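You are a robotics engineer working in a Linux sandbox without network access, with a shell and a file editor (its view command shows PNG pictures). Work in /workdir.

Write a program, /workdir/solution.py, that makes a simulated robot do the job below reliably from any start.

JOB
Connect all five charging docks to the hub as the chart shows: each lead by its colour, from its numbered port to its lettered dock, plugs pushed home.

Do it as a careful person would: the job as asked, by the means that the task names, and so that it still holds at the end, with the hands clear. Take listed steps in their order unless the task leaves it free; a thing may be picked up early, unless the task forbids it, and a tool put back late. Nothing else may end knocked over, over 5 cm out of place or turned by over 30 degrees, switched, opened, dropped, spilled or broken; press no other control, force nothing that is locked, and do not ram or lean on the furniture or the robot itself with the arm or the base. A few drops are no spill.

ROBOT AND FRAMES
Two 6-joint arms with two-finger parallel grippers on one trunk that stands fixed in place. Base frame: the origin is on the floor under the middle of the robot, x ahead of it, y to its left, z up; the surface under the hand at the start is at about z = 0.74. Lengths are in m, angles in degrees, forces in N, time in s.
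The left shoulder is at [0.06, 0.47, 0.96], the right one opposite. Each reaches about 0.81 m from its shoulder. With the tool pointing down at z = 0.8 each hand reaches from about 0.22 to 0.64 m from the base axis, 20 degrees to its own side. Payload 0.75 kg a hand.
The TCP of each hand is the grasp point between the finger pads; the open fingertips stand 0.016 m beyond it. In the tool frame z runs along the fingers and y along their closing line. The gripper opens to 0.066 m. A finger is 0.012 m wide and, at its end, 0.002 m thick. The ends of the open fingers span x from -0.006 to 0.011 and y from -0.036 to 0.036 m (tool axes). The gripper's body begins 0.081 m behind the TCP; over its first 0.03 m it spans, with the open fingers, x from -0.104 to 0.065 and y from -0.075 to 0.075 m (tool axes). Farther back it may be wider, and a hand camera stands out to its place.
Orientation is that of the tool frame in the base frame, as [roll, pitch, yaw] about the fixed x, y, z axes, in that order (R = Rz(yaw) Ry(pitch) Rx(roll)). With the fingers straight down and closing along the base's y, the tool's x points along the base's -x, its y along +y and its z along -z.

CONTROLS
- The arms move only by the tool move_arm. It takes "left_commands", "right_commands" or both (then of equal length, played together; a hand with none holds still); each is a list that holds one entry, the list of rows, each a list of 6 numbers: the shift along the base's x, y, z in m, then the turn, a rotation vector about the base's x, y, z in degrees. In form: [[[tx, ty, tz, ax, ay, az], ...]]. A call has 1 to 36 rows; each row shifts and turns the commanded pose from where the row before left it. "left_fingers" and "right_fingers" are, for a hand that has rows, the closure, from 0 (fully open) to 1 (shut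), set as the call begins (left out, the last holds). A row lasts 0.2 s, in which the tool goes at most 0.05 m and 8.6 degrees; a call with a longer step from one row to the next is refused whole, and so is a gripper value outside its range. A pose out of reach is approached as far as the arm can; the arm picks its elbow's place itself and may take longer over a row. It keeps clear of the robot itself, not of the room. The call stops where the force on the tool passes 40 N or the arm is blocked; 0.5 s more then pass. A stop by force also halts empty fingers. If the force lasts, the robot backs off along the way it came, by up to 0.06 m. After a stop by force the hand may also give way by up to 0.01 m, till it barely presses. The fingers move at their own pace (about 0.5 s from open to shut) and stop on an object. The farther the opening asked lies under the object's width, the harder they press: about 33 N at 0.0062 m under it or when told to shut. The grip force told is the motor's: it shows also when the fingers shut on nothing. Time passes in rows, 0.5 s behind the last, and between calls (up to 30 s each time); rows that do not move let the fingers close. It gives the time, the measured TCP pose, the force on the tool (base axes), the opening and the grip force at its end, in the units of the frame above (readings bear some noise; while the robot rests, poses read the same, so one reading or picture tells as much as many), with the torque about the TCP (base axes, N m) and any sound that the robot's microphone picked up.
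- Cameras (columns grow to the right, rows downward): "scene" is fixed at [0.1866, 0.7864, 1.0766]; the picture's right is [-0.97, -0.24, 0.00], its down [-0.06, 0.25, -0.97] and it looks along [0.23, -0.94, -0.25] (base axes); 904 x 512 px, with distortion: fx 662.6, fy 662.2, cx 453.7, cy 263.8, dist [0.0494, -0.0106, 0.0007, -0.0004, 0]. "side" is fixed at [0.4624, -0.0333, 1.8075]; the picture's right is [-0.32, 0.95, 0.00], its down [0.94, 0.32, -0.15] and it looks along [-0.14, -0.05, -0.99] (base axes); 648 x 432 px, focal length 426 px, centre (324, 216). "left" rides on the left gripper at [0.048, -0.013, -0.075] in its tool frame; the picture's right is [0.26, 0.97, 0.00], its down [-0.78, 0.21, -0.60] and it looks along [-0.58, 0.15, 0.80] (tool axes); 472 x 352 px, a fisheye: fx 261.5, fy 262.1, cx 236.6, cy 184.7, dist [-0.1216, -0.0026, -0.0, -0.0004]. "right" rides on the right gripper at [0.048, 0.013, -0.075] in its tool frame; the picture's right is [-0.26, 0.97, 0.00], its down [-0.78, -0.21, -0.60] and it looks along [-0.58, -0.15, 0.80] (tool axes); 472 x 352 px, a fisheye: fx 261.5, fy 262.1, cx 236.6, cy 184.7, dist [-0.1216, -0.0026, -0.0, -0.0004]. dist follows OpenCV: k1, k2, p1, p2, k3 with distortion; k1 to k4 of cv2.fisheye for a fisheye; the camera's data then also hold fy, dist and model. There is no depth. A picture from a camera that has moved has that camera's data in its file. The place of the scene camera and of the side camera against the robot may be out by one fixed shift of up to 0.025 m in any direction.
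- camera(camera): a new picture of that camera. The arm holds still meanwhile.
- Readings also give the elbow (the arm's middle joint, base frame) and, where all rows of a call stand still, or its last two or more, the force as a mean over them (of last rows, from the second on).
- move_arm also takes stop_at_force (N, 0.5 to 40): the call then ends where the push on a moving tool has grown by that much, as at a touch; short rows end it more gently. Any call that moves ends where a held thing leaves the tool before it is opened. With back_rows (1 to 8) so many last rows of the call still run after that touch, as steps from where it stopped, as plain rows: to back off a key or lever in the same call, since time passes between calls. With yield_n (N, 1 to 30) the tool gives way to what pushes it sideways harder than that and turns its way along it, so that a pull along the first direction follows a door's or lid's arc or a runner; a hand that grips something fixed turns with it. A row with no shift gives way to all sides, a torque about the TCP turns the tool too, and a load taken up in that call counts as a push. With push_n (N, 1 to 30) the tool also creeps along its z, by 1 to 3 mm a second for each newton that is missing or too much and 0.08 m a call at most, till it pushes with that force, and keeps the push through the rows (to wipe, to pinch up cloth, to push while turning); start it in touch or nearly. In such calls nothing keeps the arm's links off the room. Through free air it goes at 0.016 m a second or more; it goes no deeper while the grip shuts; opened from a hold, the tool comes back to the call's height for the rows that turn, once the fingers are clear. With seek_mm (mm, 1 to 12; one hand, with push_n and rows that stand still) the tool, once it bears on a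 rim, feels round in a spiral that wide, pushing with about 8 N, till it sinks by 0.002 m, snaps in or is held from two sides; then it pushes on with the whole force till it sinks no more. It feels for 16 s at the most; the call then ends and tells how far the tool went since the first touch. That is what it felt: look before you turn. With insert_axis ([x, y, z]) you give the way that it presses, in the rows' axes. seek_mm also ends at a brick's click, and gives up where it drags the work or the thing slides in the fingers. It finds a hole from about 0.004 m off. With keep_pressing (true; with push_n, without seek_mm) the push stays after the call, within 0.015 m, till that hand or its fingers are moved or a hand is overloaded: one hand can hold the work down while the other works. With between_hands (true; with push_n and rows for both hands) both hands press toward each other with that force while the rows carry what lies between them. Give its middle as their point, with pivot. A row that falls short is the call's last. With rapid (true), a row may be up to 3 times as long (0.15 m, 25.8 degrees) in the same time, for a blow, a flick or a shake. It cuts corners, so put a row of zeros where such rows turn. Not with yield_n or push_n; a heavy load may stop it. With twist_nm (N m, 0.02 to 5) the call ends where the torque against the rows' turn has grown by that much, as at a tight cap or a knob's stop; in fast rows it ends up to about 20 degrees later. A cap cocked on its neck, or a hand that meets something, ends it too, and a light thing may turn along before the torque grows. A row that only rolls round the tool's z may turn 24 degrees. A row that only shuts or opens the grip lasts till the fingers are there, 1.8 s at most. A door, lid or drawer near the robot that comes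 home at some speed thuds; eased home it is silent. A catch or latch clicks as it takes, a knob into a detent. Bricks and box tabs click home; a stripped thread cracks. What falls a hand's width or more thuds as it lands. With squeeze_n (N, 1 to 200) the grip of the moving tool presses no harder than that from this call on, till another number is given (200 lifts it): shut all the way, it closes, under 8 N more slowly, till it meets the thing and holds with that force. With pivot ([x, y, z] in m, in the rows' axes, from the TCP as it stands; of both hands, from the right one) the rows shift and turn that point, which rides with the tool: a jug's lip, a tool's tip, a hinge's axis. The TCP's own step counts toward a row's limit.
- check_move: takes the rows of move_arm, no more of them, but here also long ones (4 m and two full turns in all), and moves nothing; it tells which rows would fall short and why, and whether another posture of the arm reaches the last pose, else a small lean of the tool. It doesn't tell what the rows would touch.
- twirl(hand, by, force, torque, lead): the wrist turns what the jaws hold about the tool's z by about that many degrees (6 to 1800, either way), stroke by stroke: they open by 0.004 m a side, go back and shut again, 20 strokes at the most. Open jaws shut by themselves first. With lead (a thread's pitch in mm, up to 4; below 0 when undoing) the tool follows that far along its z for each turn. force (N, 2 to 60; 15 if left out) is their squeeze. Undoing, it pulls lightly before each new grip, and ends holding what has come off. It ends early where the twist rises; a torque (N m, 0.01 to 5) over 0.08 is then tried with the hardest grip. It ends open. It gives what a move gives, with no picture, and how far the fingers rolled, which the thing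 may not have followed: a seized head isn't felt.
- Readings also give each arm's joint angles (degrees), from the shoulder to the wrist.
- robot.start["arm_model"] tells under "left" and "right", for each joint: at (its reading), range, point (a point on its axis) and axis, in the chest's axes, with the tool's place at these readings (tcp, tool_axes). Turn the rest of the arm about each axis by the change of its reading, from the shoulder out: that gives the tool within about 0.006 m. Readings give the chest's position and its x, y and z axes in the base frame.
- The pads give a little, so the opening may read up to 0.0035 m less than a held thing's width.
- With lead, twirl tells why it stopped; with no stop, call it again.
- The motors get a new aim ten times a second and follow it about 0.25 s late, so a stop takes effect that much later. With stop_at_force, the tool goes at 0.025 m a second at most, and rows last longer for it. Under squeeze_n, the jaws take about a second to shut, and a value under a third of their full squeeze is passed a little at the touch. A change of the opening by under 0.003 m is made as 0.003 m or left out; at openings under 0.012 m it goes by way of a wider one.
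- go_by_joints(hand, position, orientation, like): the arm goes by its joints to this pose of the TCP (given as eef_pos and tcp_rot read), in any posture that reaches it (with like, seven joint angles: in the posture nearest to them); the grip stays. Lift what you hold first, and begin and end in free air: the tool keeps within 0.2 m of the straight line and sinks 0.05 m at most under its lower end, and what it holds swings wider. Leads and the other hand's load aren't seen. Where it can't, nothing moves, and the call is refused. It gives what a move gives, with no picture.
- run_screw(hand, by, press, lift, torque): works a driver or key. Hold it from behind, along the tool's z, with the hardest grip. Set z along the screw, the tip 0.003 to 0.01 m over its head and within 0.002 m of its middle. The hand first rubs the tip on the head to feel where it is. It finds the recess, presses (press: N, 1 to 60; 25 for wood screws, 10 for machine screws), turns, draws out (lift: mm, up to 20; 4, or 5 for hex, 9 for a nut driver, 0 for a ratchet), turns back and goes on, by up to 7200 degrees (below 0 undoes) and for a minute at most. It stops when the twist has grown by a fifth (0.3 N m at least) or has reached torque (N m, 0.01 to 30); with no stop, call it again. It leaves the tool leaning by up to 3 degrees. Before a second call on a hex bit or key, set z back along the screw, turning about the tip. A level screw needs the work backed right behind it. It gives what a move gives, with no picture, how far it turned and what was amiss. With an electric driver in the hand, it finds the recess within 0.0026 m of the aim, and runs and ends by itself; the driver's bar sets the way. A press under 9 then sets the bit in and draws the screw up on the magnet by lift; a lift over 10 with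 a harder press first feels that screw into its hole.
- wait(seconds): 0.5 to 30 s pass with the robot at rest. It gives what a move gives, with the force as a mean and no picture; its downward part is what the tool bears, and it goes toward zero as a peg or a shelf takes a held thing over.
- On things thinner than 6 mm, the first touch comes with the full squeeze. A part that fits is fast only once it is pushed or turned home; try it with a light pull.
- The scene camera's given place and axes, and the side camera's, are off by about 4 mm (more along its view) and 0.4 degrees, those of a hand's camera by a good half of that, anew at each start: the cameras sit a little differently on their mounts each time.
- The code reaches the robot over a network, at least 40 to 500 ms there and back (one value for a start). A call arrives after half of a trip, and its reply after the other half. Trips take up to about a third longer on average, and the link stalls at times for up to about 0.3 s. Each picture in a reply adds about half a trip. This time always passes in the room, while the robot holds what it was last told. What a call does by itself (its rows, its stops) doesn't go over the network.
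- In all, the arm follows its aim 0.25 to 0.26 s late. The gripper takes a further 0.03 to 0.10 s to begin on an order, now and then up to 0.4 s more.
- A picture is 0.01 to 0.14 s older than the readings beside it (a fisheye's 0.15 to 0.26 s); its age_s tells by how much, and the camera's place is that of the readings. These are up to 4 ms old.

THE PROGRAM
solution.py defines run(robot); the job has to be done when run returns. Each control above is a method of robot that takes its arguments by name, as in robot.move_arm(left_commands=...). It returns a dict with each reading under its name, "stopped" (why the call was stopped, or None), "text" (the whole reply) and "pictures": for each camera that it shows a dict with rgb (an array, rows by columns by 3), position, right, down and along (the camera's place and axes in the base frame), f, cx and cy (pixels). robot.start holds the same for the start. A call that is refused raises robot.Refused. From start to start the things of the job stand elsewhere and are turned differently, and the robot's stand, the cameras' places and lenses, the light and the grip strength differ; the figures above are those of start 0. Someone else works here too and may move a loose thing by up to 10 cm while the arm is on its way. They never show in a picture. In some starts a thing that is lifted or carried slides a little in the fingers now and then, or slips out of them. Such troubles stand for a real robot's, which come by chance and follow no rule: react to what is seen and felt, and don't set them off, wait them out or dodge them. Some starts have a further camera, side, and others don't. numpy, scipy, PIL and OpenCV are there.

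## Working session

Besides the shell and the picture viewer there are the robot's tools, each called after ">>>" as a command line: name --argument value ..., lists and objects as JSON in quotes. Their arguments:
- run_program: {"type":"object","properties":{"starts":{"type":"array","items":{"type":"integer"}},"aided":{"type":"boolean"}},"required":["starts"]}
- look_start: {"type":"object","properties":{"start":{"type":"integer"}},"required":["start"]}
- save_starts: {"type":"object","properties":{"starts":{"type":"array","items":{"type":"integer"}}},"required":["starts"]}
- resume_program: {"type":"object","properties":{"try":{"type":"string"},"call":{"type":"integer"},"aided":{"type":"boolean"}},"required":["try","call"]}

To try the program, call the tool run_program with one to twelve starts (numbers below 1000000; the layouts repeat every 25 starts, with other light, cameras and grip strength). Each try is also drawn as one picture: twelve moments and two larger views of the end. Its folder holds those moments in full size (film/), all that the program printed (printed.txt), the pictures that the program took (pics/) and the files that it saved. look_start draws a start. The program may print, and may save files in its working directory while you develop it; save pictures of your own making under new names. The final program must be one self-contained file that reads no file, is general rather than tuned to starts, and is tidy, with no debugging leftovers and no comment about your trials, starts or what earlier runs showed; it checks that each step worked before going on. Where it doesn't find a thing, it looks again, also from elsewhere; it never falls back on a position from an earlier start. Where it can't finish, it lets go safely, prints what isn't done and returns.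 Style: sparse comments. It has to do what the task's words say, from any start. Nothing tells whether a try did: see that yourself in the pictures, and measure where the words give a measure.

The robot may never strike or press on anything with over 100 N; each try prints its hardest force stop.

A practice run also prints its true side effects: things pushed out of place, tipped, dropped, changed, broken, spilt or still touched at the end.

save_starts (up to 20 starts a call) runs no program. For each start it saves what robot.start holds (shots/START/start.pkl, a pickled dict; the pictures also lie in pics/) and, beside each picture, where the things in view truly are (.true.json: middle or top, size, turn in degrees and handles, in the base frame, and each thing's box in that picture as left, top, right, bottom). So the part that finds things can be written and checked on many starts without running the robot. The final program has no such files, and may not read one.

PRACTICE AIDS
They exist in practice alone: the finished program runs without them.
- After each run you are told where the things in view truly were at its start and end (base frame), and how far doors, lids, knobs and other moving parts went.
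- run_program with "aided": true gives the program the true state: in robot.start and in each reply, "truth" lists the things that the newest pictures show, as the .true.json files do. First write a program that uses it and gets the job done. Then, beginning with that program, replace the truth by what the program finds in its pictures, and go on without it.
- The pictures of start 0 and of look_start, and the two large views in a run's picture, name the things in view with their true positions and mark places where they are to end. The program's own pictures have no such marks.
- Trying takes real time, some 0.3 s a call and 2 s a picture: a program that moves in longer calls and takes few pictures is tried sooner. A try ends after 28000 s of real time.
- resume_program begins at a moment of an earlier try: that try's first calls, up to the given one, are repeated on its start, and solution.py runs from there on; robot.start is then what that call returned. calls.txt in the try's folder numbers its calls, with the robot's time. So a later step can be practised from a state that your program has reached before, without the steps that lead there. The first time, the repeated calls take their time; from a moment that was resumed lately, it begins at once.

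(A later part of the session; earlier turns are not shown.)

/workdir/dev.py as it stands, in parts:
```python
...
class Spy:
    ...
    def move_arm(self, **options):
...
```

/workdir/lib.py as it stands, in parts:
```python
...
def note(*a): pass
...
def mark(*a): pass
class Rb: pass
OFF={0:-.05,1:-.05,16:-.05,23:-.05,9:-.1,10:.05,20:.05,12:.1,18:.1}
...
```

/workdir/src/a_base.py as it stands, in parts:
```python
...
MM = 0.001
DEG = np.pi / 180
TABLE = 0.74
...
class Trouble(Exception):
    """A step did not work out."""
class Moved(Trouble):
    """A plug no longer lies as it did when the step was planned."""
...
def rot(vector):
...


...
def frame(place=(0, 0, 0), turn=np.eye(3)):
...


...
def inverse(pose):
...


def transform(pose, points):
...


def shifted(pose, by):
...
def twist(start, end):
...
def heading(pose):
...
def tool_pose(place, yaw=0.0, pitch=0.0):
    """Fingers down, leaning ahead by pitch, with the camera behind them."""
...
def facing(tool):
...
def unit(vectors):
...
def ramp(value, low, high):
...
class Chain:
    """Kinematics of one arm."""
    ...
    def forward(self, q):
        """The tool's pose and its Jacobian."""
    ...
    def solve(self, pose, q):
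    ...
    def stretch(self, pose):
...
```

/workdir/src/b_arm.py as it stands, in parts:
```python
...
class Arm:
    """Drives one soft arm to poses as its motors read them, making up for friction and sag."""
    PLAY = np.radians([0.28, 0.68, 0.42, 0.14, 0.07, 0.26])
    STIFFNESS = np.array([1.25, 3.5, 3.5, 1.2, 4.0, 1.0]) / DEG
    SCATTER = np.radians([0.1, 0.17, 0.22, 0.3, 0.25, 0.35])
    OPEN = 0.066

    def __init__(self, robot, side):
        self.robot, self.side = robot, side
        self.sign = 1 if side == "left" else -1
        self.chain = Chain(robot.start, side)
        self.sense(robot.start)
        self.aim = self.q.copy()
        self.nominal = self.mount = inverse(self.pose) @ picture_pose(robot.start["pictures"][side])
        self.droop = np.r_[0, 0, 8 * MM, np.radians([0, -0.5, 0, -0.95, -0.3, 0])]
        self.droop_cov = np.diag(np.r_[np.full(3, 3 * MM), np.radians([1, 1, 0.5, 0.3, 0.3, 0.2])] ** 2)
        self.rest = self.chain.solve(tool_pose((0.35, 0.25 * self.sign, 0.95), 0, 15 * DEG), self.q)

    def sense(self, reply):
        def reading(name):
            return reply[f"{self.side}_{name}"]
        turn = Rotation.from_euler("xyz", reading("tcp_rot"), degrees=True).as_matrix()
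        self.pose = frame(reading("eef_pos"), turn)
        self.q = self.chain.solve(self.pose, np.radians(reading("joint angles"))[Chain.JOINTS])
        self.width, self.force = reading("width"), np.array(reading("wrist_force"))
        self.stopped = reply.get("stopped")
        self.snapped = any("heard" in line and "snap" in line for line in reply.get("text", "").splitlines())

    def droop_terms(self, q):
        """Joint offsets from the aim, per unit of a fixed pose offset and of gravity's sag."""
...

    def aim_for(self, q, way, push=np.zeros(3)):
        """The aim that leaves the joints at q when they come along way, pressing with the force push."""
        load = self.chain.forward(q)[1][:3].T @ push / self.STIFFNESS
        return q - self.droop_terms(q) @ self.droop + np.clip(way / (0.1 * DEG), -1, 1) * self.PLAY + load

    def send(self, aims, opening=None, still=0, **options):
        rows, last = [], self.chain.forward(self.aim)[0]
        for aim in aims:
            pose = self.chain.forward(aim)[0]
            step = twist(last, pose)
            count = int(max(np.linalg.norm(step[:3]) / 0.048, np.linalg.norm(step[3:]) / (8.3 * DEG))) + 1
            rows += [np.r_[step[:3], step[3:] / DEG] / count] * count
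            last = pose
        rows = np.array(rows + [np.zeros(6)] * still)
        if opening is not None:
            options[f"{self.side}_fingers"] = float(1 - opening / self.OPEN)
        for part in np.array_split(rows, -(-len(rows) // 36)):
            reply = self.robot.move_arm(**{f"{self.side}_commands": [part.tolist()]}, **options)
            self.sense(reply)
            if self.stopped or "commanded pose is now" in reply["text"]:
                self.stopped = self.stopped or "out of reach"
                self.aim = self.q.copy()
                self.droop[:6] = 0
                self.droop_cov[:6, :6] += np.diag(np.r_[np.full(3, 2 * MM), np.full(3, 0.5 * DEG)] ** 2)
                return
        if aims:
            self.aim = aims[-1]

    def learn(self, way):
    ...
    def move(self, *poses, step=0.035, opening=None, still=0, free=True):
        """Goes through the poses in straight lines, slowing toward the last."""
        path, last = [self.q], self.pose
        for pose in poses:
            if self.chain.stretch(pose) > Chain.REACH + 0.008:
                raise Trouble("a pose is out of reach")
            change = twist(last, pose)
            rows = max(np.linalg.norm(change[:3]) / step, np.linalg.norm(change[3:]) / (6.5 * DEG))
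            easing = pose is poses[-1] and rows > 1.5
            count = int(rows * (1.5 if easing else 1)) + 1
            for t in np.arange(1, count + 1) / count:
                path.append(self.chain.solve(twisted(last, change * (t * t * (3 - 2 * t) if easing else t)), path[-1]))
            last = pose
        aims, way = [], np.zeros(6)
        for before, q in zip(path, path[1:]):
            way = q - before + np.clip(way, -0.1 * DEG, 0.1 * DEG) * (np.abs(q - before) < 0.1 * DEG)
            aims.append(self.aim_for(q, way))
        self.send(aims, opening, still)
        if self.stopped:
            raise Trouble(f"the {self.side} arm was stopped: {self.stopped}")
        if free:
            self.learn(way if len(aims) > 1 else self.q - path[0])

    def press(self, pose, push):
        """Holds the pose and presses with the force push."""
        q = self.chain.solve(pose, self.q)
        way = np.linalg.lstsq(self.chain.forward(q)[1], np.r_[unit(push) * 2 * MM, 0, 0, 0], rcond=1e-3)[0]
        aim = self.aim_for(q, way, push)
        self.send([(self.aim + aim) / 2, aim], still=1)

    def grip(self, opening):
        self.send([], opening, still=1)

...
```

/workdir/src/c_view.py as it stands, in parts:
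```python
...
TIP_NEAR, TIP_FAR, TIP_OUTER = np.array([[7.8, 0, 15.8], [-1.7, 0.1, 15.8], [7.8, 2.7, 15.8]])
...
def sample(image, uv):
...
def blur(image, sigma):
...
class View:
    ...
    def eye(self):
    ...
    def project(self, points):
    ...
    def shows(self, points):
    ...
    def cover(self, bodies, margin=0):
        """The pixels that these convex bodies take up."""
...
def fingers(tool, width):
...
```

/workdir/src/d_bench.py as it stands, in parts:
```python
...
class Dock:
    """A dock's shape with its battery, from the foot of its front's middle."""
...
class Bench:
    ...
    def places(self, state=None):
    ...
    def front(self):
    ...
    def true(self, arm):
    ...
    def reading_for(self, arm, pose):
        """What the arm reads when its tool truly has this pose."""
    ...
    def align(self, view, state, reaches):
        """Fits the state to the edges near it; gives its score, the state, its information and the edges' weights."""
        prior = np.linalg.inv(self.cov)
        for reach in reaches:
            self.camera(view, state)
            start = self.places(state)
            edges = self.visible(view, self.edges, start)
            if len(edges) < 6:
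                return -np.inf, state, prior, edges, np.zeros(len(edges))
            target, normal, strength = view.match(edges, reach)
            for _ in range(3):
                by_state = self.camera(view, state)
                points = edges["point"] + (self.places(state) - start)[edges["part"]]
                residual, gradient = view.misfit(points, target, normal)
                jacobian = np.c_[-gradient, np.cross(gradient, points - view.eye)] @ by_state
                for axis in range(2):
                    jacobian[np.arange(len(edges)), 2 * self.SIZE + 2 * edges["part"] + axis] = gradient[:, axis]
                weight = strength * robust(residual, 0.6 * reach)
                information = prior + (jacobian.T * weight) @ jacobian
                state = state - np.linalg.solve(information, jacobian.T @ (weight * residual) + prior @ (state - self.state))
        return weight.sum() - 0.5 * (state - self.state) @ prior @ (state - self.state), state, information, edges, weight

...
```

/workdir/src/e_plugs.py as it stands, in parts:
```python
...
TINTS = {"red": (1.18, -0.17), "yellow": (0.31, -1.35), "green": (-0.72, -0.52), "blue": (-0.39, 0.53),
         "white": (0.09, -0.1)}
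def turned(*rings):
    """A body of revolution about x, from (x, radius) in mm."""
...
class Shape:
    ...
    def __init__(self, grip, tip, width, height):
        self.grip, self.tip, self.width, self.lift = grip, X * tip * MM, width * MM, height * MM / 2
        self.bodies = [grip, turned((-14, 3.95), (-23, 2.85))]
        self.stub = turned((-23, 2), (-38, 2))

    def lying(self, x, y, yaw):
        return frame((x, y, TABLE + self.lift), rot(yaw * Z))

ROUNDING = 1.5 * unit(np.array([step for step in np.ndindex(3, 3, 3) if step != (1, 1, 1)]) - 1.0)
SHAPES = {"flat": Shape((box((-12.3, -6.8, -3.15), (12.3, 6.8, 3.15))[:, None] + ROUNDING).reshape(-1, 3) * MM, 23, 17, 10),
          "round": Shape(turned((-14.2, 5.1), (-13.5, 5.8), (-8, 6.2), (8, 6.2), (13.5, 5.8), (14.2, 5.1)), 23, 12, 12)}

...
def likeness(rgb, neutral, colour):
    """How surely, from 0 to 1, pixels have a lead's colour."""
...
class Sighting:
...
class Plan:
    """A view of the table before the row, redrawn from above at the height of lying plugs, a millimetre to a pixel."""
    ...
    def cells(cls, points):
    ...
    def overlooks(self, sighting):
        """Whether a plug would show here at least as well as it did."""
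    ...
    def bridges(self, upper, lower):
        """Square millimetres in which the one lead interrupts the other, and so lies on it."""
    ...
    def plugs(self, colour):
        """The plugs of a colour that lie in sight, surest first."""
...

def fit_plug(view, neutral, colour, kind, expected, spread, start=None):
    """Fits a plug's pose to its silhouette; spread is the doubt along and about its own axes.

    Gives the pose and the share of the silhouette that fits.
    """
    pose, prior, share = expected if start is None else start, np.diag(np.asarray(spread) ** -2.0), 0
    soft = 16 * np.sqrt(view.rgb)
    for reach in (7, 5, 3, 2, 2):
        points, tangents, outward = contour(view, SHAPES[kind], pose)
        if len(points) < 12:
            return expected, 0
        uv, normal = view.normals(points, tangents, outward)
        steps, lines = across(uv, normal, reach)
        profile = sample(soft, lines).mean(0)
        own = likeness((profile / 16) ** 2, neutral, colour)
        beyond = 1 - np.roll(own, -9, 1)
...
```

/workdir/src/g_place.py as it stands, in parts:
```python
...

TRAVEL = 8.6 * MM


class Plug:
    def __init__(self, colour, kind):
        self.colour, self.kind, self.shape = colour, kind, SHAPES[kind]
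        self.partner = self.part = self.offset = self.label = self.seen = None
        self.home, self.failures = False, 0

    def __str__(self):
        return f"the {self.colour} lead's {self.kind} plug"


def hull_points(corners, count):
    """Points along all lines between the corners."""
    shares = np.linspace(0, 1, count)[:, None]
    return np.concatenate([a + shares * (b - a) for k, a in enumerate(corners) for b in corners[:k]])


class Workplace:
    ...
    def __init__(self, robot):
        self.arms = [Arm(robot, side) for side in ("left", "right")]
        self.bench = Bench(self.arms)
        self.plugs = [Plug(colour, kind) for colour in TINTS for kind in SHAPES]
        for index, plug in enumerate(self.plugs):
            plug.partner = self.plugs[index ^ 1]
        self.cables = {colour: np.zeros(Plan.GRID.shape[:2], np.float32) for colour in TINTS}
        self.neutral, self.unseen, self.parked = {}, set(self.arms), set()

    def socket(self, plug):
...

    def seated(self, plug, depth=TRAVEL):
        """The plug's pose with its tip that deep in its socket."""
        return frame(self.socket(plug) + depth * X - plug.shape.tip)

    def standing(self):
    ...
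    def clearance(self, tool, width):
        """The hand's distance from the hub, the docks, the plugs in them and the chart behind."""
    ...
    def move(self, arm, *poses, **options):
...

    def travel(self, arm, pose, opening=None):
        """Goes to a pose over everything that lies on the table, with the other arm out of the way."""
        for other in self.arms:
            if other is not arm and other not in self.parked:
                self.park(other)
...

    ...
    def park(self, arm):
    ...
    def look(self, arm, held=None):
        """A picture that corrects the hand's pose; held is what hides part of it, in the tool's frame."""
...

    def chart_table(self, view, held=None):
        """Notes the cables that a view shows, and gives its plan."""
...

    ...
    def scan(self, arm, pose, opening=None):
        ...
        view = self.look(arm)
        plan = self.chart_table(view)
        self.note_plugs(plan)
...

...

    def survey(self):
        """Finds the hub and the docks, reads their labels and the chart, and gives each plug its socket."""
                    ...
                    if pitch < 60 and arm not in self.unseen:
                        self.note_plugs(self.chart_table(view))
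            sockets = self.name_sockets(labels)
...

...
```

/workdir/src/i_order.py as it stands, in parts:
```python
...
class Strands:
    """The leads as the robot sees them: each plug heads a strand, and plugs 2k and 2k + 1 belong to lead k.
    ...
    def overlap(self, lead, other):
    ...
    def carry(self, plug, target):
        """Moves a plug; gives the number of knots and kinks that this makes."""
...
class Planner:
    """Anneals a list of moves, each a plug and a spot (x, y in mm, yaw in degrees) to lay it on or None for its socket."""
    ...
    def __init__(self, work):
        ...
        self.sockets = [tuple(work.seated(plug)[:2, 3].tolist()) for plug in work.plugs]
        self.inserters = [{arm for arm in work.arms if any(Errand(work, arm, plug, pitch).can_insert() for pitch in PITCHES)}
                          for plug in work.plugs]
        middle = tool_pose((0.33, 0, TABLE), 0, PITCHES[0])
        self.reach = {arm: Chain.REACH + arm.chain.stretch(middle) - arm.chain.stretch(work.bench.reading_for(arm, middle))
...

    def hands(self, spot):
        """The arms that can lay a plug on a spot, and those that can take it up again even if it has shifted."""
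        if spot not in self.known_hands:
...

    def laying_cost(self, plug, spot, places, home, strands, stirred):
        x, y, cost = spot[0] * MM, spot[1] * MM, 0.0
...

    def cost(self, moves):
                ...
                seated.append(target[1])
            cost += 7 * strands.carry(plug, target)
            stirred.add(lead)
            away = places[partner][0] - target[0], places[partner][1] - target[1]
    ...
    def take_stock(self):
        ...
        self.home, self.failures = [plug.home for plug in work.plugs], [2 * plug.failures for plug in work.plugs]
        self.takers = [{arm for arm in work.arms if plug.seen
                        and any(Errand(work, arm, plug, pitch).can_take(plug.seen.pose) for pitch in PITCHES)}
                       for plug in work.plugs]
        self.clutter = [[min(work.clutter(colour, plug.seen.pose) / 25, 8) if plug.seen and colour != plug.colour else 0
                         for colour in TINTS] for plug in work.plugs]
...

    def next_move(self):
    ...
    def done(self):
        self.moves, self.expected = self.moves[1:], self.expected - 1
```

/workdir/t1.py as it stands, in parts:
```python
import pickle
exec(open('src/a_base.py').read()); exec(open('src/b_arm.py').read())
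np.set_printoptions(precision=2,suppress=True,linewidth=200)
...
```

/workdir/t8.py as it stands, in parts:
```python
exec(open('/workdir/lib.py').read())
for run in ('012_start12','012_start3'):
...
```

```bash
cd /workdir; python3 - <<'E'
def sub(p,*pairs):
    s=open(p).read()
    for a,b in zip(pairs[::2],pairs[1::2]):
        assert s.count(a)==1,(p,a,s.count(a)); s=s.replace(a,b)
    open(p,'w').write(s)
open('/workdir/sub.py','w').write('''def sub(p,*pairs):
    p='/workdir/'+p; s=open(p).read()
    for a,b in zip(pairs[::2],pairs[1::2]):
        assert s.count(a)==1,(p,a,s.count(a)); s=s.replace(a,b)
    open(p,'w').write(s)
def between(p,a,b,new):
    p='/workdir/'+p; s=open(p).read(); i=s.index(a); j=s.index(b,i) if b else len(s); open(p,'w').write(s[:i]+new+s[j:])
''')
E
python3 - <<'E'
from sub import *
sub('src/b_arm.py',
'''        self.aim = self.q.copy()
        self.nominal''','''        self.aim, self.way, self.slack = self.q.copy(), np.zeros(6), np.zeros(6)
        self.nominal''',
'''        self.chain = Chain(robot.start, side)
''','''        self.chain, self.snapped = Chain(robot.start, side), False
''',
'''        self.snapped = any(''','''        self.snapped |= any(''',
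'''    def aim_for(self, q, way, push=np.zeros(3)):
        """The aim that leaves the joints at q when they come along way, pressing with the force push."""
        load = self.chain.forward(q)[1][:3].T @ push / self.STIFFNESS
        return q - self.droop_terms(q) @ self.droop + np.clip(way / (0.1 * DEG), -1, 1) * self.PLAY + load
''','''    def aim_for(self, q, way):
        """The aim that leaves the joints at q when they come along way."""
        return q - self.droop_terms(q) @ self.droop + np.clip(way / (0.1 * DEG), -1, 1) * self.PLAY
''',
'''            reply = self.robot.move_arm(**{f"{self.side}_commands": [part.tolist()]}, **options)
''','''            try:
                reply = self.robot.move_arm(**{f"{self.side}_commands": [part.tolist()]}, **options)
            except self.robot.Refused as refusal:
                raise Trouble(f"a move was refused: {refusal}")
''',
'''        if free:
            self.learn(way if len(aims) > 1 else self.q - path[0])
''','''        if free:
            self.learn(way if len(aims) > 1 else self.q - path[0])
        self.way, ran = np.sign(way), (np.abs(self.q - path[0]) > 0.15 * DEG) & free
        self.slack = np.where(ran, self.aim - self.q - self.way * self.PLAY, -self.droop_terms(self.q) @ self.droop)
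''')
between('src/b_arm.py','    def press(self','    def grip(','''    def creep(self, pose, rows=2, free=True):
        """A short step on from the last move, for which the joints are expected to trail as they just did."""
        q, before = self.chain.solve(pose, self.q), self.q
        self.way = np.where(np.abs(q - before) > 0.03 * DEG, np.sign(q - before), self.way)
        aim = q + self.slack + self.way * self.PLAY
        self.send([self.aim + (aim - self.aim) * (row + 1) / rows for row in range(rows)])
        ran = ((self.q - before) * self.way > 0.05 * DEG) & free
        self.slack += 0.5 * ran * (self.aim - self.q - self.way * self.PLAY - self.slack)

    def press(self, pose, push):
        """Holds the pose and presses with the force push."""
        q = self.chain.solve(pose, self.q)
        load = self.chain.forward(q)[1][:3].T @ push / self.STIFFNESS
        aim = q + self.slack + self.way * self.PLAY + load * min(1, self.MOST_LOAD / np.abs(load).max())
        self.send([(self.aim + aim) / 2, aim], still=1)

''')
sub('src/b_arm.py','    OPEN = 0.066\n','    MOST_LOAD = 6.3 * DEG\n    OPEN = 0.066\n')

sub('src/e_plugs.py',
'''        self.stub = turned((-23, 2), (-38, 2))
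''','''        self.stub = turned((-23, 2), (-38, 2))
        self.rear = np.minimum(grip, (-8 * MM, 1, 1))
        self.travel = (tip - 14.4) * MM
''',', 23, 17, 10)',', 21.4, 17, 10)',', 23, 12, 12)',', 20.2, 12, 12)',
'def fit_plug(view, neutral, colour, kind, expected, spread, start=None):','def fit_plug(view, neutral, colour, kind, expected, spread, start=None, reaches=(7, 5, 3, 2, 2)):',
'    for reach in (7, 5, 3, 2, 2):','    for reach in reaches:')

between('src/g_place.py','TRAVEL = 8.6','def hull_points','''class Plug:
    def __init__(self, colour, kind):
        self.colour, self.kind, self.shape = colour, kind, SHAPES[kind]
        self.partner = self.part = self.offset = self.label = self.seen = self.last = None
        self.home, self.doubted, self.failures = False, False, 0

    def __str__(self):
        return f"the {self.colour} lead's {self.kind} plug"


''')
sub('src/g_place.py',
'''        self.neutral, self.unseen, self.parked = {}, set(self.arms), set()
''','''        self.sharpness = np.full(Plan.GRID.shape[:2], 2.2, np.float32)
        self.neutral, self.unseen, self.parked = {}, set(self.arms), set()
''',
'''    def seated(self, plug, depth=TRAVEL):
        """The plug's pose with its tip that deep in its socket."""
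        return frame(self.socket(plug) + depth * X - plug.shape.tip)
''','''    def seated(self, plug, depth=None):
        """The plug's pose when it is home, or with its tip that deep in its socket."""
        return frame(self.socket(plug) + (plug.shape.travel if depth is None else depth) * X - plug.shape.tip)

    def whereabouts(self, plug):
        """Where a plug is, or else where it most likely is."""
        if plug.home:
            return self.seated(plug)[:3, 3]
        known = [place for place in (plug.last, plug.partner.last) if place is not None]
        return known[0] if known else self.socket(plug) - 0.12 * X
''')
between('src/g_place.py','    def chart_table','    def survey','''    def chart_table(self, view):
        """Notes the cables and the loose plugs that a view shows, and gives its plan."""
        plan = Plan(view, self.bench.front(), self.standing())
        if plan.neutral is not None:
            self.neutral[view.arm] = plan.neutral
        clear = plan.valid & (plan.detail > self.sharpness)
        self.sharpness[clear] = np.minimum(plan.detail[clear], 3.2)
        for colour, layer in plan.colours.items():
            self.cables[colour][clear] = layer[clear]
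            self.note_plugs(plan, colour)
        return plan

    def note_plugs(self, plan, colour):
        loose = [plug for plug in self.plugs if plug.colour == colour and not plug.home]
        known = [new for new in (plan.plugs(colour) if loose else []) if not self.in_socket(new, plan.view)]
        for old in [plug.seen for plug in loose if plug.seen]:
            same = [new for new in known if np.linalg.norm(new.place - old.place) < 0.02]
            if same and same[0].trust < 0.7 * old.trust and not plan.overlooks(old):
                known[known.index(same[0])] = old
            elif not same and not plan.overlooks(old):
                known.append(Sighting(colour, old.kind, old.pose, old.score, 0.97 * old.detail))
        for plug in loose:
            plug.seen = None
        for sighting in sorted(known, key=lambda s: -s.trust)[:len(loose)]:
            plug = min((plug for plug in loose if not plug.seen), key=lambda plug: plug.kind != sighting.kind)
            plug.seen, plug.last = sighting, sighting.place

    def in_socket(self, sighting, view):
        """Whether what seems to lie on the table is a plug that is home."""
        sight = unit(sighting.place - view.eye)
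        return any(np.linalg.norm(np.cross(self.whereabouts(plug) - view.eye, sight)) < 0.02
                   for plug in self.plugs if plug.home and plug.colour == sighting.colour)

    def scan(self, arm, pose=None, opening=None):
        if pose is not None:
            self.travel(arm, pose, opening)
        plan = self.chart_table(self.look(arm))
        for plug in self.plugs:
            if plug.home and plan.view.tracked and self.colouring(plan.view, plug) < 0.25:
                plug.doubted = True
        return plan

    def colouring(self, view, plug):
        """How much of its colour shows where a plug is when home; 1 if that place is not in plain sight."""
        top = transform(self.seated(plug), np.mgrid[-12:9:2, -3:4:3, 3:4].reshape(3, -1).T * MM)
        if np.linalg.norm(top[0] - view.eye) > 0.2 or not view.shows(top).all():
            return 1
        return likeness(sample(view.rgb, view.project(top)), self.neutral[view.arm], plug.colour).mean()

    def gap(self, view, plug):
        """How far a plug stands out from being home; None if it does not show at its socket."""
        spread = [3 * MM, 0.7 * MM, 0.5 * MM, 1 * DEG, 1.5 * DEG, 1.5 * DEG]
        fits = [fit_plug(view, self.neutral[view.arm], plug.colour, plug.kind, shifted(self.seated(plug), -out * MM * X),
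                         spread, reaches=(4, 3, 2, 2)) for out in (0, 3.5, 7)]
        pose, share = max(fits, key=lambda fit: fit[1])
        note("  gap", plug.colour, plug.kind, f"share {share:.2f} colour {self.colouring(view, plug):.2f}", (pose - self.seated(plug))[:3, 3] * 1000)  # dev
        mark(view, plug, pose)  # dev
        return self.seated(plug)[0, 3] - pose[0, 3] if share > 0.35 else None

    def clutter(self, colour, lying, half=20):
        """Square millimetres of a lead on a lying plug or where the fingers come down beside it."""
        points = transform(lying, np.mgrid[-12:13, -half:half + 1, :1].reshape(3, -1).T * MM)
        return float(sample(self.cables[colour], Plan.cells(points)).sum())

''')
sub('src/g_place.py','self.note_plugs(self.chart_table(view))','self.chart_table(view)')
E
cat > src/h_hand.py <<'E'


# ---------------------------------------------------------------- handling one plug

PAD = np.array([3.5, 0, 10]) * MM
PITCHES = np.radians([22, 28, 34, 40, 15]).tolist()


def grasp_pose(shape, lying, pitch):
    """The tool's pose with the pads on the middle of a lying plug and the fingertips on the table."""
    tool = tool_pose((0, 0, 0), heading(lying), pitch)
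    pad, corner = transform(tool, [PAD, TIP_NEAR * MM])
    return shifted(tool, lying[:3, 3] - (pad[0], pad[1], corner[2] + shape.lift))


def backed(tool, back, up):
    yaw = facing(tool)
    return shifted(tool, (-back * np.cos(yaw), -back * np.sin(yaw), up))


class Errand:
    """One arm takes one plug from the table, and plugs it in or lays it down elsewhere."""
    HOVER = 0.025, 0.06
    MARGIN, TIGHT_MARGIN = 15 * MM, 9 * MM

    def __init__(self, work, arm, plug, pitch):
        self.work, self.arm, self.plug, self.pitch = work, arm, plug, pitch
        self.bench, self.shape = work.bench, plug.shape
        self.origin = self.taken = self.grasp = None

    def can_take(self, lying):
        tool = grasp_pose(self.shape, lying, self.pitch)
        return (self.work.reaches(self.arm, tool, backed(tool, *self.HOVER))
                and min(self.work.clearance(backed(tool, back, up), self.shape.width + self.TIGHT_MARGIN)
                        for back, up in ((0, 0), (0, 0.02), self.HOVER)) > 2 * MM)

    def can_insert(self):
        return self.work.reaches(self.arm, *[grasp_pose(self.shape, self.work.seated(self.plug, depth), self.pitch)
                                             for depth in (0.012, -0.03)])

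    def clutter(self, lying):
        return sum(self.work.clutter(colour, lying) for colour in TINTS if colour != self.plug.colour)

    def opening(self, lying):
        partner = self.plug.partner.seen
        cramped = (self.clutter(lying) > 10 or partner and np.linalg.norm(partner.place - lying[:3, 3]) < 0.04
                   or self.work.clearance(grasp_pose(self.shape, lying, self.pitch), self.shape.width + self.MARGIN) < 3 * MM)
        return self.shape.width + (self.TIGHT_MARGIN if cramped else self.MARGIN)

    def locate(self, lying, back, up):
        """Looks at the lying plug from above the fingers' place on it, and gives its pose."""
        if not self.can_take(lying):
            raise Moved(f"{self.plug} has to be taken another way")
        before = self.plug.seen
        plan = self.work.scan(self.arm, backed(grasp_pose(self.shape, lying, self.pitch), back, up), self.opening(lying))
        seen = self.plug.seen
        if not seen or np.linalg.norm(seen.place - before.place) > 0.025:
            raise Moved(f"{self.plug} is not where it was")
        if seen.pose is before.pose:
            self.plug.seen = None
            raise Moved(f"{self.plug} does not show from close by")
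        spread = [3 * MM, 3 * MM, 1.5 * MM, 2 * DEG, 2 * DEG, 6 * DEG]
        pose, share = fit_plug(plan.view, plan.neutral, self.plug.colour, self.plug.kind, seen.pose, spread)
        note("  locate", seen.kind, f"score {seen.score:.2f} det {seen.detail:.1f} share {share:.2f} clutter {self.clutter(pose):.0f}", pose[:3, 3] * 1000, heading(pose) / DEG, "moved", (pose[:3, 3] - before.place) * 1000)  # dev
        mark(plan.view, self.plug, pose)  # dev
        return self.shape.lying(*pose[:2, 3], heading(pose)) if share > 0.4 else seen.pose

    def take(self):
        expected = self.clutter(self.plug.seen.pose)
        lying = self.locate(self.plug.seen.pose, *self.HOVER)
        if self.clutter(lying) > expected + 40:
            raise Moved(f"another lead lies by {self.plug}")
        lying = self.locate(lying, 0, 0.018)
        tool = grasp_pose(self.shape, lying, self.pitch)
        self.work.move(self.arm, shifted(tool, 7 * MM * Z), step=0.008)
        self.work.creep(self.arm, shifted(tool, -2.5 * MM * Z), 3, free=False)
        note("  down", twist(tool, self.bench.true(self.arm))[:3] * 1000, self.arm.force)  # dev
        if self.bench.true(self.arm)[2, 3] - tool[2, 3] > 4.5 * MM:
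            raise Trouble(f"the fingers have come down on something beside {self.plug}")
        self.close_on(lying)
        self.origin, self.plug.seen = lying, None
        self.work.move(self.arm, backed(tool, 0.004, 0.012), backed(tool, 0.02, 0.045), step=0.02, still=1)
        self.inspect()

    def close_on(self, lying):
        tool = self.bench.true(self.arm)
        ahead = rot(facing(tool) * Z) @ X
        ideal = grasp_pose(self.shape, np.eye(4), np.arcsin(tool[:3, 2] @ ahead))
        along = (lying[:3, 3] - tool[:3, 3]) @ ahead + ideal[0, 3]
        self.taken = self.grasp = inverse(ideal) @ frame(along * X)
        self.arm.grip(0)
        if not self.holds():
            self.grasp = None
            raise Trouble(f"the grip on {self.plug} is not right ({self.arm.width / MM:.1f} mm)")

    def holds(self):
        return abs(self.arm.width - (self.shape.width - 1.2 * MM)) < 1.4 * MM

    def inspect(self):
        """Finds by a picture how the plug sits between the fingers."""
        if not self.holds():
            raise Trouble(f"{self.plug} has slipped from the fingers")
        view = self.work.look(self.arm, [transform(self.grasp, body) for body in self.shape.bodies + [self.shape.stub]])
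        tool = self.bench.true(self.arm)
        view.free[view.cover([transform(tool @ self.grasp, self.shape.rear)], 4)] = 1

        def fit(start, spread, reaches):
            return fit_plug(view, self.work.neutral[self.arm], self.plug.colour, self.plug.kind, tool @ self.taken,
                            np.multiply(spread, [MM] * 3 + [DEG] * 3), tool @ start, reaches)

        pose, share = fit(self.grasp, (1.5, 0.3, 0.4, 1, 1.2, 1), (5, 3, 2, 2))
        if share < 0.6:
            starts = [self.grasp @ frame((x * MM, 0, z * MM)) for x in (-4, 0, 4) for z in (-3, 0, 3)]
            slid, better = max((fit(start, (4, 0.4, 3, 1, 8, 1.5), (7, 5, 3, 2, 2)) for start in starts), key=lambda f: f[1])
            note("  wide", f"{share:.2f} {better:.2f}", twist(np.eye(4), inverse(tool @ self.taken) @ slid) / ([MM] * 3 + [DEG] * 3))  # dev
            if better > share + 0.15:
                pose, share, self.taken = slid, better, inverse(tool) @ slid
        note("  inspect", f"share {share:.2f}", twist(np.eye(4), inverse(tool @ self.taken) @ pose) / ([MM] * 3 + [DEG] * 3), f"w {self.arm.width * 1000:.1f}")  # dev
        mark(view, self.plug, pose)  # dev
        if share < 0.25:
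            raise Trouble(f"{self.plug} does not show between the fingers")
        self.grasp = inverse(tool) @ pose

    def tool_for(self, pose):
        """The tool's pose that gives the held plug this place and direction."""
        tool = pose @ inverse(self.grasp)
        if self.plug.kind == "round":
            tool = pose @ frame(turn=rot(-np.arcsin(tool[2, 1]) * X)) @ inverse(self.grasp)
        return tool

    def tip(self, q=None):
        """Where the held plug's tip is from the mouth of its socket."""
        tool = self.bench.tool(self.arm, self.arm.q if q is None else q)[0]
        return transform(tool @ self.grasp, self.shape.tip) - self.work.socket(self.plug)

    def at(self, depth, aside):
        return self.tool_for(shifted(self.work.seated(self.plug, depth), aside * (0, 1, 1)))

    def approach(self, depth, aside):
        """A pose on the way in, which slants so that the shoulder keeps turning."""
        return self.at(depth, aside + 0.2 * depth * self.arm.sign * Y)

    def next_aim(self, touches):
        """The likeliest place of the socket, given where the tip has met the housing and where it has entered."""
        grid = np.mgrid[:1, -6:6.1:0.25, -6:6.1:0.25].reshape(3, -1).T * MM
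        belief = (1 + ((grid[:, 1:] / (1.0 * MM, 1.2 * MM)) ** 2).sum(1) / 4) ** -3
        for q, entered in touches:
            near = ramp(np.linalg.norm((grid - self.tip(q))[:, 1:] / (1.2, 1), axis=1), 1.4 * MM, 0.6 * MM)
            belief *= 0.1 + near if entered else 1.07 - near
        return grid[blur(belief.reshape(49, 49), 3).argmax()]

    def push_in(self, aside, entered=False):
        """Presses ahead, lightly at first and firmly once the tip has entered; tells whether it has."""
        depths, self.arm.snapped = [], False
        for push in (4, 12, 16, 19, 22, 25, 28, 30, 30):
            tip = self.tip()
            pose, ahead = (self.bench.reading_for(self.arm, self.at(tip[0] + on, tip if entered else aside)) for on in (0, 5 * MM))
            self.arm.press(pose, push * unit(ahead[:3, 3] - pose[:3, 3]))
            note("    push", push, self.tip() * 1000, self.arm.force, "SNAP" * self.arm.snapped, self.arm.stopped or "")  # dev
            depths.append(self.tip()[0])
            advance = depths[-1] - depths[0]
            entered = entered or self.arm.snapped or advance > 0.8 * MM or (push > 4 and depths[-1] > 3 * MM)
            if self.arm.snapped or not self.holds() or depths[-1] > self.shape.travel + 6 * MM:
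                break
            if not entered and (push > 12 or push == 12 and advance < 0.3 * MM):
                break
        return entered

    def insert(self):
        touches, aside = [], np.zeros(3)
        self.work.travel(self.arm, self.approach(-0.028, 3 * MM * Z))
        self.inspect()
        for _ in range(9):
            self.work.move(self.arm, self.approach(-0.012, aside), step=0.008, still=1)
            self.inspect()
            aside = self.next_aim(touches)
            for depth in (-8, -4):
                self.work.creep(self.arm, self.approach(depth * MM, aside))
            note("   aim", aside * 1000, "tip", (self.tip() - 0.2 * self.tip()[0] * self.arm.sign * Y) * 1000)  # dev
            self.work.creep(self.arm, self.approach(2.5 * MM, aside), 3, free=False)
            note("   touch", self.tip() * 1000)  # dev
            entered = self.push_in(aside)
            if self.arm.snapped:
                return self.finish()
            touches.append((self.arm.q, entered))
            here, aside = self.tip(), self.next_aim(touches)
            self.work.move(self.arm, self.at(-0.004, here), self.approach(-0.022, aside), step=0.012, free=False)
        raise Trouble(f"{self.plug} does not go into its socket")

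    def finish(self):
        """Eases off, lets go and looks whether the plug has stayed home."""
        self.work.creep(self.arm, self.bench.true(self.arm), free=False)
        note("   home", self.tip() * 1000, self.arm.force)  # dev
        self.plug.home = True
        self.let_go(self.TIGHT_MARGIN)
        gap = self.work.gap(self.work.scan(self.arm).view, self.plug)
        self.plug.doubted = gap is None or gap > 2.2 * MM

    def push_home(self, gap):
        """Takes hold of a plug that stands out of its socket and presses it in."""
        standing = shifted(self.work.seated(self.plug), -gap * X)
        tool = grasp_pose(self.shape, standing, self.pitch)
        self.work.move(self.arm, backed(tool, 0.004, 0.016), opening=self.shape.width + self.TIGHT_MARGIN)
        self.work.move(self.arm, backed(tool, 0.002, 0.005), step=0.008)
        self.work.creep(self.arm, tool, free=False)
        self.close_on(standing)
        self.push_in(self.tip(), entered=True)
        self.finish()

    def let_go(self, margin):
        self.arm.grip(self.shape.width + margin)
        self.grasp, tool = None, self.bench.true(self.arm)
        self.work.move(self.arm, backed(tool, 0.004, 0.016), backed(tool, 0.02, 0.05), step=0.015, still=1, free=False)

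    def lay(self, lying):
        self.work.travel(self.arm, shifted(self.tool_for(lying), 0.03 * Z))
        self.work.look(self.arm, [transform(self.grasp, body) for body in self.shape.bodies + [self.shape.stub]])
        if not self.holds():
            raise Trouble(f"{self.plug} has slipped from the fingers")
        tool = self.tool_for(lying)
        lowest = min(transform(tool, TIP_NEAR * MM)[2], lying[2, 3] - self.shape.lift)
        self.work.move(self.arm, shifted(tool, (TABLE + 0.5 * MM - lowest) * Z), step=0.012, free=False)
        self.let_go(self.MARGIN)
        self.plug.last = lying[:3, 3]
        self.work.scan(self.arm)
E
cat > src/j_job.py <<'E'


# ---------------------------------------------------------------- the job

class Job(Workplace):
    def __init__(self, robot):
        super().__init__(robot)
        self.over, self.twists, self.examined = set(), [0] * len(TINTS), set()

    def errands(self, plug, y):
        arms = sorted(self.arms, key=lambda arm: -arm.sign * y)
        return [Errand(self, arm, plug, pitch) for pitch in PITCHES for arm in arms]

    def arm_at(self, y):
        return max(self.arms, key=lambda arm: arm.sign * y + 0.03 * (arm not in self.parked))

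    def strands(self):
        return Strands([self.whereabouts(plug)[:2] for plug in self.plugs], self.over, self.twists)

    def search(self, plug, looks):
        """Looks for a plug, first near where it was."""
        ys, near = self.bench.places()[:, 1], self.whereabouts(plug)
        stations = [(x, y, z) for x, z in ((0.33, 0.9), (0.26, 0.88), (0.4, 0.87))
                    for y in np.arange(ys.min() - 0.15 + 0.03 * (plug.failures % 3), ys.max() + 0.2, 0.09)]
        stations.sort(key=lambda station: np.hypot(station[0] + 0.05 - near[0], station[1] - near[1]))
        for station in stations[:looks]:
            pose, arm = tool_pose(station, 0, 15 * DEG), self.arm_at(station[1])
            if not (plug.seen and plug.seen.score > 0.66) and self.reaches(arm, pose):
                self.scan(arm, pose, Arm.OPEN)

    def examine_crossings(self):
        """Looks which lead lies on top where two cross and that is not known."""
        strands, colours = self.strands(), list(TINTS)
        for first, second in np.argwhere(np.tri(len(colours), k=-1)).tolist():
            pair = {(first, second), (second, first)}
            if strands.overlap(first, second) and not pair & (self.over | self.examined):
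                self.examined |= pair
                ys = sorted(strands.places[2 * lead + end][1] for lead in (first, second) for end in (0, 1))
                y, arm, evidence = (ys[1] + ys[2]) / 2, self.arm_at((ys[1] + ys[2]) / 2), 0
                for x, aside in ((0.25, 0), (0.3, 0.04), (0.25, -0.04)):
                    pose = tool_pose((x, y + aside, 0.86), 0, 5 * DEG)
                    if abs(evidence) < 8 and self.reaches(arm, pose):
                        plan = self.scan(arm, pose, Arm.OPEN)
                        evidence += plan.bridges(colours[first], colours[second]) - plan.bridges(colours[second], colours[first])
                note("crossing", colours[first], colours[second], evidence)  # dev
                if evidence:
                    self.over.add((first, second) if evidence > 0 else (second, first))

    def handle(self, plug, spot):
        """Carries a plug to its socket, or to the pose spot on the table."""
        y = self.whereabouts(plug)[1] + (self.socket(plug)[1] if spot is None else spot[1, 3])
        errand = next((errand for errand in self.errands(plug, y) if errand.can_take(plug.seen.pose)
                       and (errand.can_insert() if spot is None else errand.can_take(spot))), None)
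        if not errand:
            return False
        note(plug, plug.label, errand.arm.side, round(errand.pitch / DEG), "from", plug.seen.place * 1000, round(heading(plug.seen.pose) / DEG), "via", None if spot is None else (spot[:2, 3] * 1000, round(heading(spot) / DEG)))  # dev
        strands = self.strands()
        try:
            errand.take()
            self.cables[plug.colour][:], self.sharpness[:] = 0, 2.2
            if spot is None:
                errand.insert()
            else:
                errand.lay(spot)
        except Moved:
            raise
        except Trouble:
            self.recover(errand)
            raise
        finally:
            if errand.origin is not None:
                strands.carry(self.plugs.index(plug), self.whereabouts(plug)[:2])
                self.over, self.twists = strands.over, strands.twists
        return True

    def recover(self, errand):
        """Lays a plug that is still in the hand back where it was, or else lifts the empty hand clear."""
        arm, tool = errand.arm, self.bench.true(errand.arm)
        if errand.grasp is not None and arm.width > 3 * MM:
            if errand.origin is not None:
                self.move(arm, shifted(tool, min(0, self.bench.front() - 0.05 - tool[0, 3]) * X), step=0.012, free=False)
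                if errand.holds():
                    return errand.lay(errand.origin)
        if errand.origin is not None and not errand.plug.home:
            errand.plug.last = tool[:3, 3]
        errand.let_go(Errand.TIGHT_MARGIN)
        self.scan(arm)

    def verify(self, plug):
        """Looks closely whether a plug is home, and presses it in if it stands out."""
        errand = next(errand for errand in self.errands(plug, self.socket(plug)[1]) if errand.can_insert())
        tool, colouring = grasp_pose(plug.shape, self.seated(plug), errand.pitch), 0
        for back, aside in ((0.02, 0), (0.035, 0.025), (0.01, -0.02)):
            view = self.scan(errand.arm, shifted(backed(tool, back, 0.05), aside * errand.arm.sign * Y), 0.04).view
            gap, colouring = self.gap(view, plug), colouring + self.colouring(view, plug) / 3
            if gap is not None and gap < 2.2 * MM:
                break
        plug.doubted = False
        if gap is None and colouring < 0.5:
            plug.home, plug.last = False, self.socket(plug) - 0.06 * X
            raise Trouble(f"{plug} has come out")
        if gap is not None and gap > 2.2 * MM:
            plug.failures += 1
            try:
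                errand.push_home(gap)
            except Trouble:
                self.recover(errand)
                raise

    def step(self, planner, plug):
        """Makes the planner's next move."""
        index, spot = planner.moves[0]
        if not plug.seen:
            plug.failures += 1
            self.search(plug, 40)
        elif self.handle(plug, spot and plug.shape.lying(spot[0] * MM, spot[1] * MM, spot[2] * DEG)):
            planner.done()
        else:
            plug.failures += 0.3
            planner.banned.add((index, spot))

    def connect(self):
        planner, checked = Planner(self), False
        for _ in range(120):
            plug = next((plug for plug in self.plugs if plug.home and plug.doubted and plug.failures < 7), None)
            try:
                if plug:
                    self.verify(plug)
                elif all(plug.home for plug in self.plugs):
                    if checked:
                        return
                    checked = True
                    for plug in self.plugs:
                        plug.doubted = True
                else:
                    checked = False
                    for plug in self.plugs:
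                        if not plug.home and not plug.seen and plug.failures < 3:
                            self.search(plug, 5)
                    self.examine_crossings()
                    plug = self.plugs[planner.next_move()[0]]
                    note("plan", f"{planner.expected:.1f}", *[self.plugs[i].colour[0] + self.plugs[i].kind[0] + (str(s).replace(" ", "") if s else "") for i, s in planner.moves], "over", *[list(TINTS)[a][0] + list(TINTS)[b][0] for a, b in self.over])  # dev
                    if plug.failures >= 7:
                        return
                    self.step(planner, plug)
            except Trouble as trouble:
                print(trouble)
                if plug:
                    plug.failures += 0.25 if isinstance(trouble, Moved) else 1


def run(robot):
    job = Job(robot)
    try:
        job.survey()
        job.connect()
    except Trouble as trouble:
        print(trouble)
    for arm in job.arms:
        try:
            job.park(arm)
        except Trouble as trouble:
            print(trouble)
    for plug in job.plugs:
        if not plug.home or plug.doubted:
            print(f"not done: {plug} is not home")
E
python3 - <<'E'
from sub import *
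sub('src/g_place.py','''    def travel(self, arm''','''    def creep(self, arm, pose, rows=2, free=True):
        arm.creep(self.bench.reading_for(arm, pose), rows, free)

    def travel(self, arm''')
sub('src/i_order.py',
'''        self.inserters = [{arm for arm in work.arms if any(Errand(work, arm, plug, pitch).can_insert() for pitch in PITCHES)}
                          for plug in work.plugs]
''','''        self.grips = [(arm, pitch) for arm in work.arms for pitch in PITCHES]
        self.inserters = [{(arm, pitch) for arm, pitch in self.grips if Errand(work, arm, plug, pitch).can_insert()}
                          for plug in work.plugs]
''',
'''        self.takers = [{arm for arm in work.arms if plug.seen
                        and any(Errand(work, arm, plug, pitch).can_take(plug.seen.pose) for pitch in PITCHES)}
                       for plug in work.plugs]
''','''        self.takers = [{(arm, pitch) for arm, pitch in self.grips
                        if plug.seen and Errand(work, arm, plug, pitch).can_take(plug.seen.pose)} for plug in work.plugs]
''',
'''        self.moves, self.expected = self.moves[1:], self.expected - 1
''','''        self.moves, self.expected, self.banned = self.moves[1:], self.expected - 1, set()
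''',
'''            cost += 7 * strands.carry(plug, target)
''','''            twist_before = strands.twists[lead]
            cost += 7 * strands.carry(plug, target)
            cost += 1.2 * (plug % 2 and not home[partner] and strands.twists[lead] != twist_before)
''')
between('src/i_order.py','        """The arms that can lay','    def laying_cost','''        """The grips that can lay a plug on a spot, and those that can take it up again even if it has shifted."""
        if spot not in self.known_hands:
            x, y, yaw = spot
            spare = {(arm, pitch): self.reach[arm] - arm.chain.stretch(tool_pose((x * MM, y * MM, TABLE + 0.016), yaw * DEG, pitch))
                     for arm, pitch in self.grips}
            self.known_hands[spot] = [{grip for grip in self.grips if spare[grip] > least and grip[0].sign * yaw < most}
                                      for least, most in ((0.012, 100), (0.04, 80))]
        return self.known_hands[spot]

''')
E
cat > p1.py <<'E'
exec(open('/workdir/lib.py').read())
import json
def fake(s):
    rb=Rb(); rb.start=pickle.load(open(f'/workdir/shots/{s}/start.pkl','rb')); job=Job(rb); o=OFF.get(s%25,0)
    job.bench.add(Hub,np.array([0.525,-0.005+o]),(1e-3,1e-3))
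    for y in (0.25,0.16,-0.175,-0.265,-0.355): job.bench.add(Dock,np.array([0.525,y+o]),(1e-3,1e-3))
    T={}
    for f in glob.glob(f'/workdir/shots/{s}/pics/*.true.json'):
        for t in json.load(open(f))['things']:
            if 'plug' in t['name']: T[tuple(t['name'].split()[:2])]=t
    chart=dict(yellow=(0,3),red=(1,1),green=(2,4),blue=(3,2),white=(4,5))
    for p in job.plugs:
        p.part,p.offset=(0,Hub.SOCKETS[chart[p.colour][0]]) if p.kind=='flat' else (chart[p.colour][1],Dock.SOCKETS[0])
    for p in job.plugs:
        t=T.get((p.colour,p.kind))
        if t is None:
            u=T.get((p.colour,p.partner.kind)) or dict(centre=[0.42,o+dict(green=.25,red=.07,yellow=0,white=-.2,blue=-.33)[p.colour]+(0.045 if p.kind=='round' else -0.045),0],yaw=-90)
            t=dict(centre=np.add(u['centre'],(0,0.09 if p.kind=='flat' else -0.09,0)),yaw=u['yaw'])
        p.seen=Sighting(p.colour,p.kind,p.shape.lying(*t['centre'][:2],(t['yaw']+90)*DEG),0.9,4); p.last=p.seen.place
        for body in p.shape.bodies+[turned((-23,2),(-140,2))]:
            cv2.fillConvexPoly(job.cables[p.colour],cv2.convexHull(Plan.cells(transform(p.seen.pose,body)).astype(np.int32)),1)
    return job
def fmt(job,moves): return ' '.join(job.plugs[i].colour[0]+job.plugs[i].kind[0]+(str(s).replace(' ','') if s else '') for i,s in moves)
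if __name__=='__main__':
  for s in map(int,sys.argv[1:]):
    job=fake(s); st=job.strands()
    for a in range(5):
        for b in range(a):
            if st.overlap(a,b): job.over.add((a,b) if s%2 else (b,a))
    t=time.time(); P=Planner(job); P.next_move()
    print(s,'o',OFF.get(s,0),' '.join(f'{p.colour[0]}{p.kind[0]}{p.last[1]*100:.0f}' for p in sorted(job.plugs,key=lambda p:-p.last[1])),[list(TINTS)[a][0]+list(TINTS)[b][0] for a,b in job.over])
    print(f'    {P.expected:.1f} n={len(P.moves)} {time.time()-t:.0f}s',fmt(job,P.moves),flush=True)
E
(python3 p1.py 0 1 2 3 4 5 > /tmp/a.txt 2>&1 & python3 p1.py 7 9 12 17 18 20 > /tmp/b.txt 2>&1; wait); cat /tmp/a.txt /tmp/b.txt
```

```text
0 o -0.05 gf29 gr20 rf12 rr4 yf-4 yr-13 wf-18 wr-27 bf-34 br-43 []
    80.0 n=15 8s wr(300,-315,-45) yf rf(330,75,60) wf(410,-505,15) gf(300,-105,-60) gr(330,-55,-60) gf yr rf gr rr wf bf br wr
1 o -0.05 gf22 gr14 rf13 rr4 yf-0 yr-8 wf-21 wr-30 bf-41 br-49 []
    22.2 n=14 8s wf yr gr(330,-85,-60) gf(330,-25,0) wr gf gr rf(370,45,90) rr yf rf br(300,55,75) bf br
2 o 0 gf29 gr20 rf12 rr3 yf-1 yr-10 wf-21 wr-30 bf-34 br-42 []
    20.2 n=15 8s rf wf(410,-235,30) gr(330,255,-60) bf(410,-175,30) yr rr yf gr(330,-65,-75) br(330,-5,15) bf wf gf wr gr br
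3 o 0 gf38 gr29 rf10 yf10 rr2 yr1 wf-18 wr-26 bf-34 br-41 ['yr']
    22.6 n=15 9s yf(410,-75,-30) yr(410,-15,0) wf rf rr gf(410,315,75) yf yr bf br(330,115,75) gr(330,-5,-30) gf br wr gr
4 o 0 gf21 rf14 gr12 rr6 yf-2 yr-11 wf-16 wr-24 bf-32 br-41 ['rg']
    18.6 n=14 9s rf(410,285,15) rr wf(410,-175,30) yf yr br(330,15,45) bf wr gr(330,-65,-30) gf br wf rf gr
5 o 0 gf34 gr26 rf14 rr5 yf0 yr-9 wf-14 bf-22 wr-23 br-30 ['wb']
    19.8 n=15 10s wf(410,-435,-15) gf(330,285,75) rr(370,85,-15) yf rf yr gr(330,-65,-45) gf wr rr bf br(330,135,60) br gr wf
7 o 0 gf26 gr17 rf14 yf9 rr5 yr0 wf-7 wr-16 bf-34 br-42 ['yr']
    21.0 n=14 8s rr(370,75,-45) wr(410,-235,-15) wf yr br(330,25,60) yf rf gr(330,-35,-45) bf gf rr wr gr br
9 o -0.1 gf15 gr7 rf-6 yf-11 rr-15 yr-20 wf-24 wr-33 bf-41 br-48 ['yr']
    24.8 n=16 8s rf yf(300,-265,-75) rr(330,35,60) yf br(330,-55,0) gf(370,95,75) bf wf(410,-465,0) yr gr(300,-205,-15) gf wr gr rr br wf
12 o 0.1 gf44 gr36 rf23 yf20 rr12 yr12 wf-4 wr-12 bf-25 br-34 ['ry']
    20.9 n=15 8s wr(370,-185,-45) wf yr(330,-65,-60) rf yr gf gr(300,95,90) gr bf(330,45,75) br(330,-45,0) wr yf bf rr br
17 o 0 gf34 gr25 rf16 yf11 rr7 yr3 wf-12 wr-21 bf-34 br-43 ['yr']
    20.3 n=14 9s rr(410,85,-15) yr(410,-65,-30) yf wf br(330,25,60) gr(330,-35,-60) gf rf bf yr wr gr rr br
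18 o 0.1 gf30 gr22 rf13 yf9 rr4 yr0 wf-10 bf-10 wr-19 br-19 ['ry', 'bw']
    23.3 n=15 10s rf(410,375,60) rr yf gr(300,25,-15) wf(330,85,75) br(330,-135,-60) bf(410,-75,-60) yr wf bf gf br wr rf gr
20 o 0.05 gf38 gr29 rf20 rr11 yf1 yr-8 wf-18 bf-24 wr-26 br-31 ['bw']
    19.0 n=14 9s rf gr(300,305,-60) rr yf yr gr(300,-15,-60) wr wf bf(330,-75,30) br(300,-145,-45) bf gf br gr
```

```bash
cd /workdir; cat > p2.py <<'E'
exec(open('/workdir/p1.py').read().split("if __name__")[0])
for s in (0,2,20):
    job=fake(s); P=Planner(job); P.take_stock()
    f=lambda S:''.join(sorted(f'{a.side[0]}{p/DEG:.0f}' for a,p in S))
    print(s,[f'{p.colour[0]}{p.kind[0]} {job.socket(p)[1]:.3f} I:{f(I)} T:{len(T)}' for p,I,T in zip(job.plugs,P.inserters,P.takers)])
arm=job.arms[0]
for pitch in (22,28,34,40,46,52):
    print(pitch,[ (y,round((Chain.REACH-arm.chain.stretch(grasp_pose(SHAPES['flat'],frame((0.5156,y,0.772)),pitch*DEG)))*1000)) for y in (-0.03,0,0.03)], round(job.clearance(grasp_pose(SHAPES['flat'],frame((0.5106,0,0.772)),pitch*DEG),0.017)*1000,1))
E
python3 p2.py
```

```text
0 ['rf -0.019 I:r28r34r40 T:5', 'rr 0.200 I:l15l22l28l34l40 T:5', 'yf 0.017 I:l28l34l40 T:9', 'yr -0.225 I:r15r22r28r34r40 T:5', 'gf -0.055 I:r15r22r28r34r40 T:5', 'gr -0.315 I:r15r22r28r34r40 T:5', 'bf -0.091 I:r15r22r28r34r40 T:0', 'br 0.110 I:l15l22l28l34l40 T:0', 'wf -0.127 I:r15r22r28r34r40 T:5', 'wr -0.405 I:r15r22 T:5']
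2 ['rf 0.031 I:l22l28l34l40 T:5', 'rr 0.250 I:l15l22l28l34l40 T:5', 'yf 0.067 I:l15l22l28l34l40 T:8', 'yr -0.175 I:r15r22r28r34r40 T:5', 'gf -0.005 I:l40r34r40 T:4', 'gr -0.265 I:r15r22r28r34r40 T:5', 'bf -0.041 I:r22r28r34r40 T:1', 'br 0.160 I:l15l22l28l34l40 T:1', 'wf -0.077 I:r15r22r28r34r40 T:5', 'wr -0.355 I:r15r22r40 T:3']
20 ['rf 0.081 I:l15l22l28l34l40 T:5', 'rr 0.300 I:l15l22l28l34l40 T:5', 'yf 0.117 I:l15l22l28l34l40 T:10', 'yr -0.125 I:r15r22r28r34r40 T:5', 'gf 0.045 I:l15l22l28l34l40 T:1', 'gr -0.215 I:r15r22r28r34r40 T:3', 'bf 0.009 I:l28l34l40r40 T:1', 'br 0.210 I:l15l22l28l34l40 T:1', 'wf -0.027 I:r22r28r34r40 T:5', 'wr -0.305 I:r15r22r28r34r40 T:5']
22 [(-0.03, -40), (0, -17), (0.03, 6)] 7.4
28 [(-0.03, -28), (0, -4), (0.03, 19)] 7.1
34 [(-0.03, -17), (0, 7), (0.03, 31)] 6.8
40 [(-0.03, -8), (0, 17), (0.03, 41)] 6.7
46 [(-0.03, 0), (0, 25), (0.03, 50)] 6.6
52 [(-0.03, 6), (0, 32), (0.03, 57)] 6.6
```

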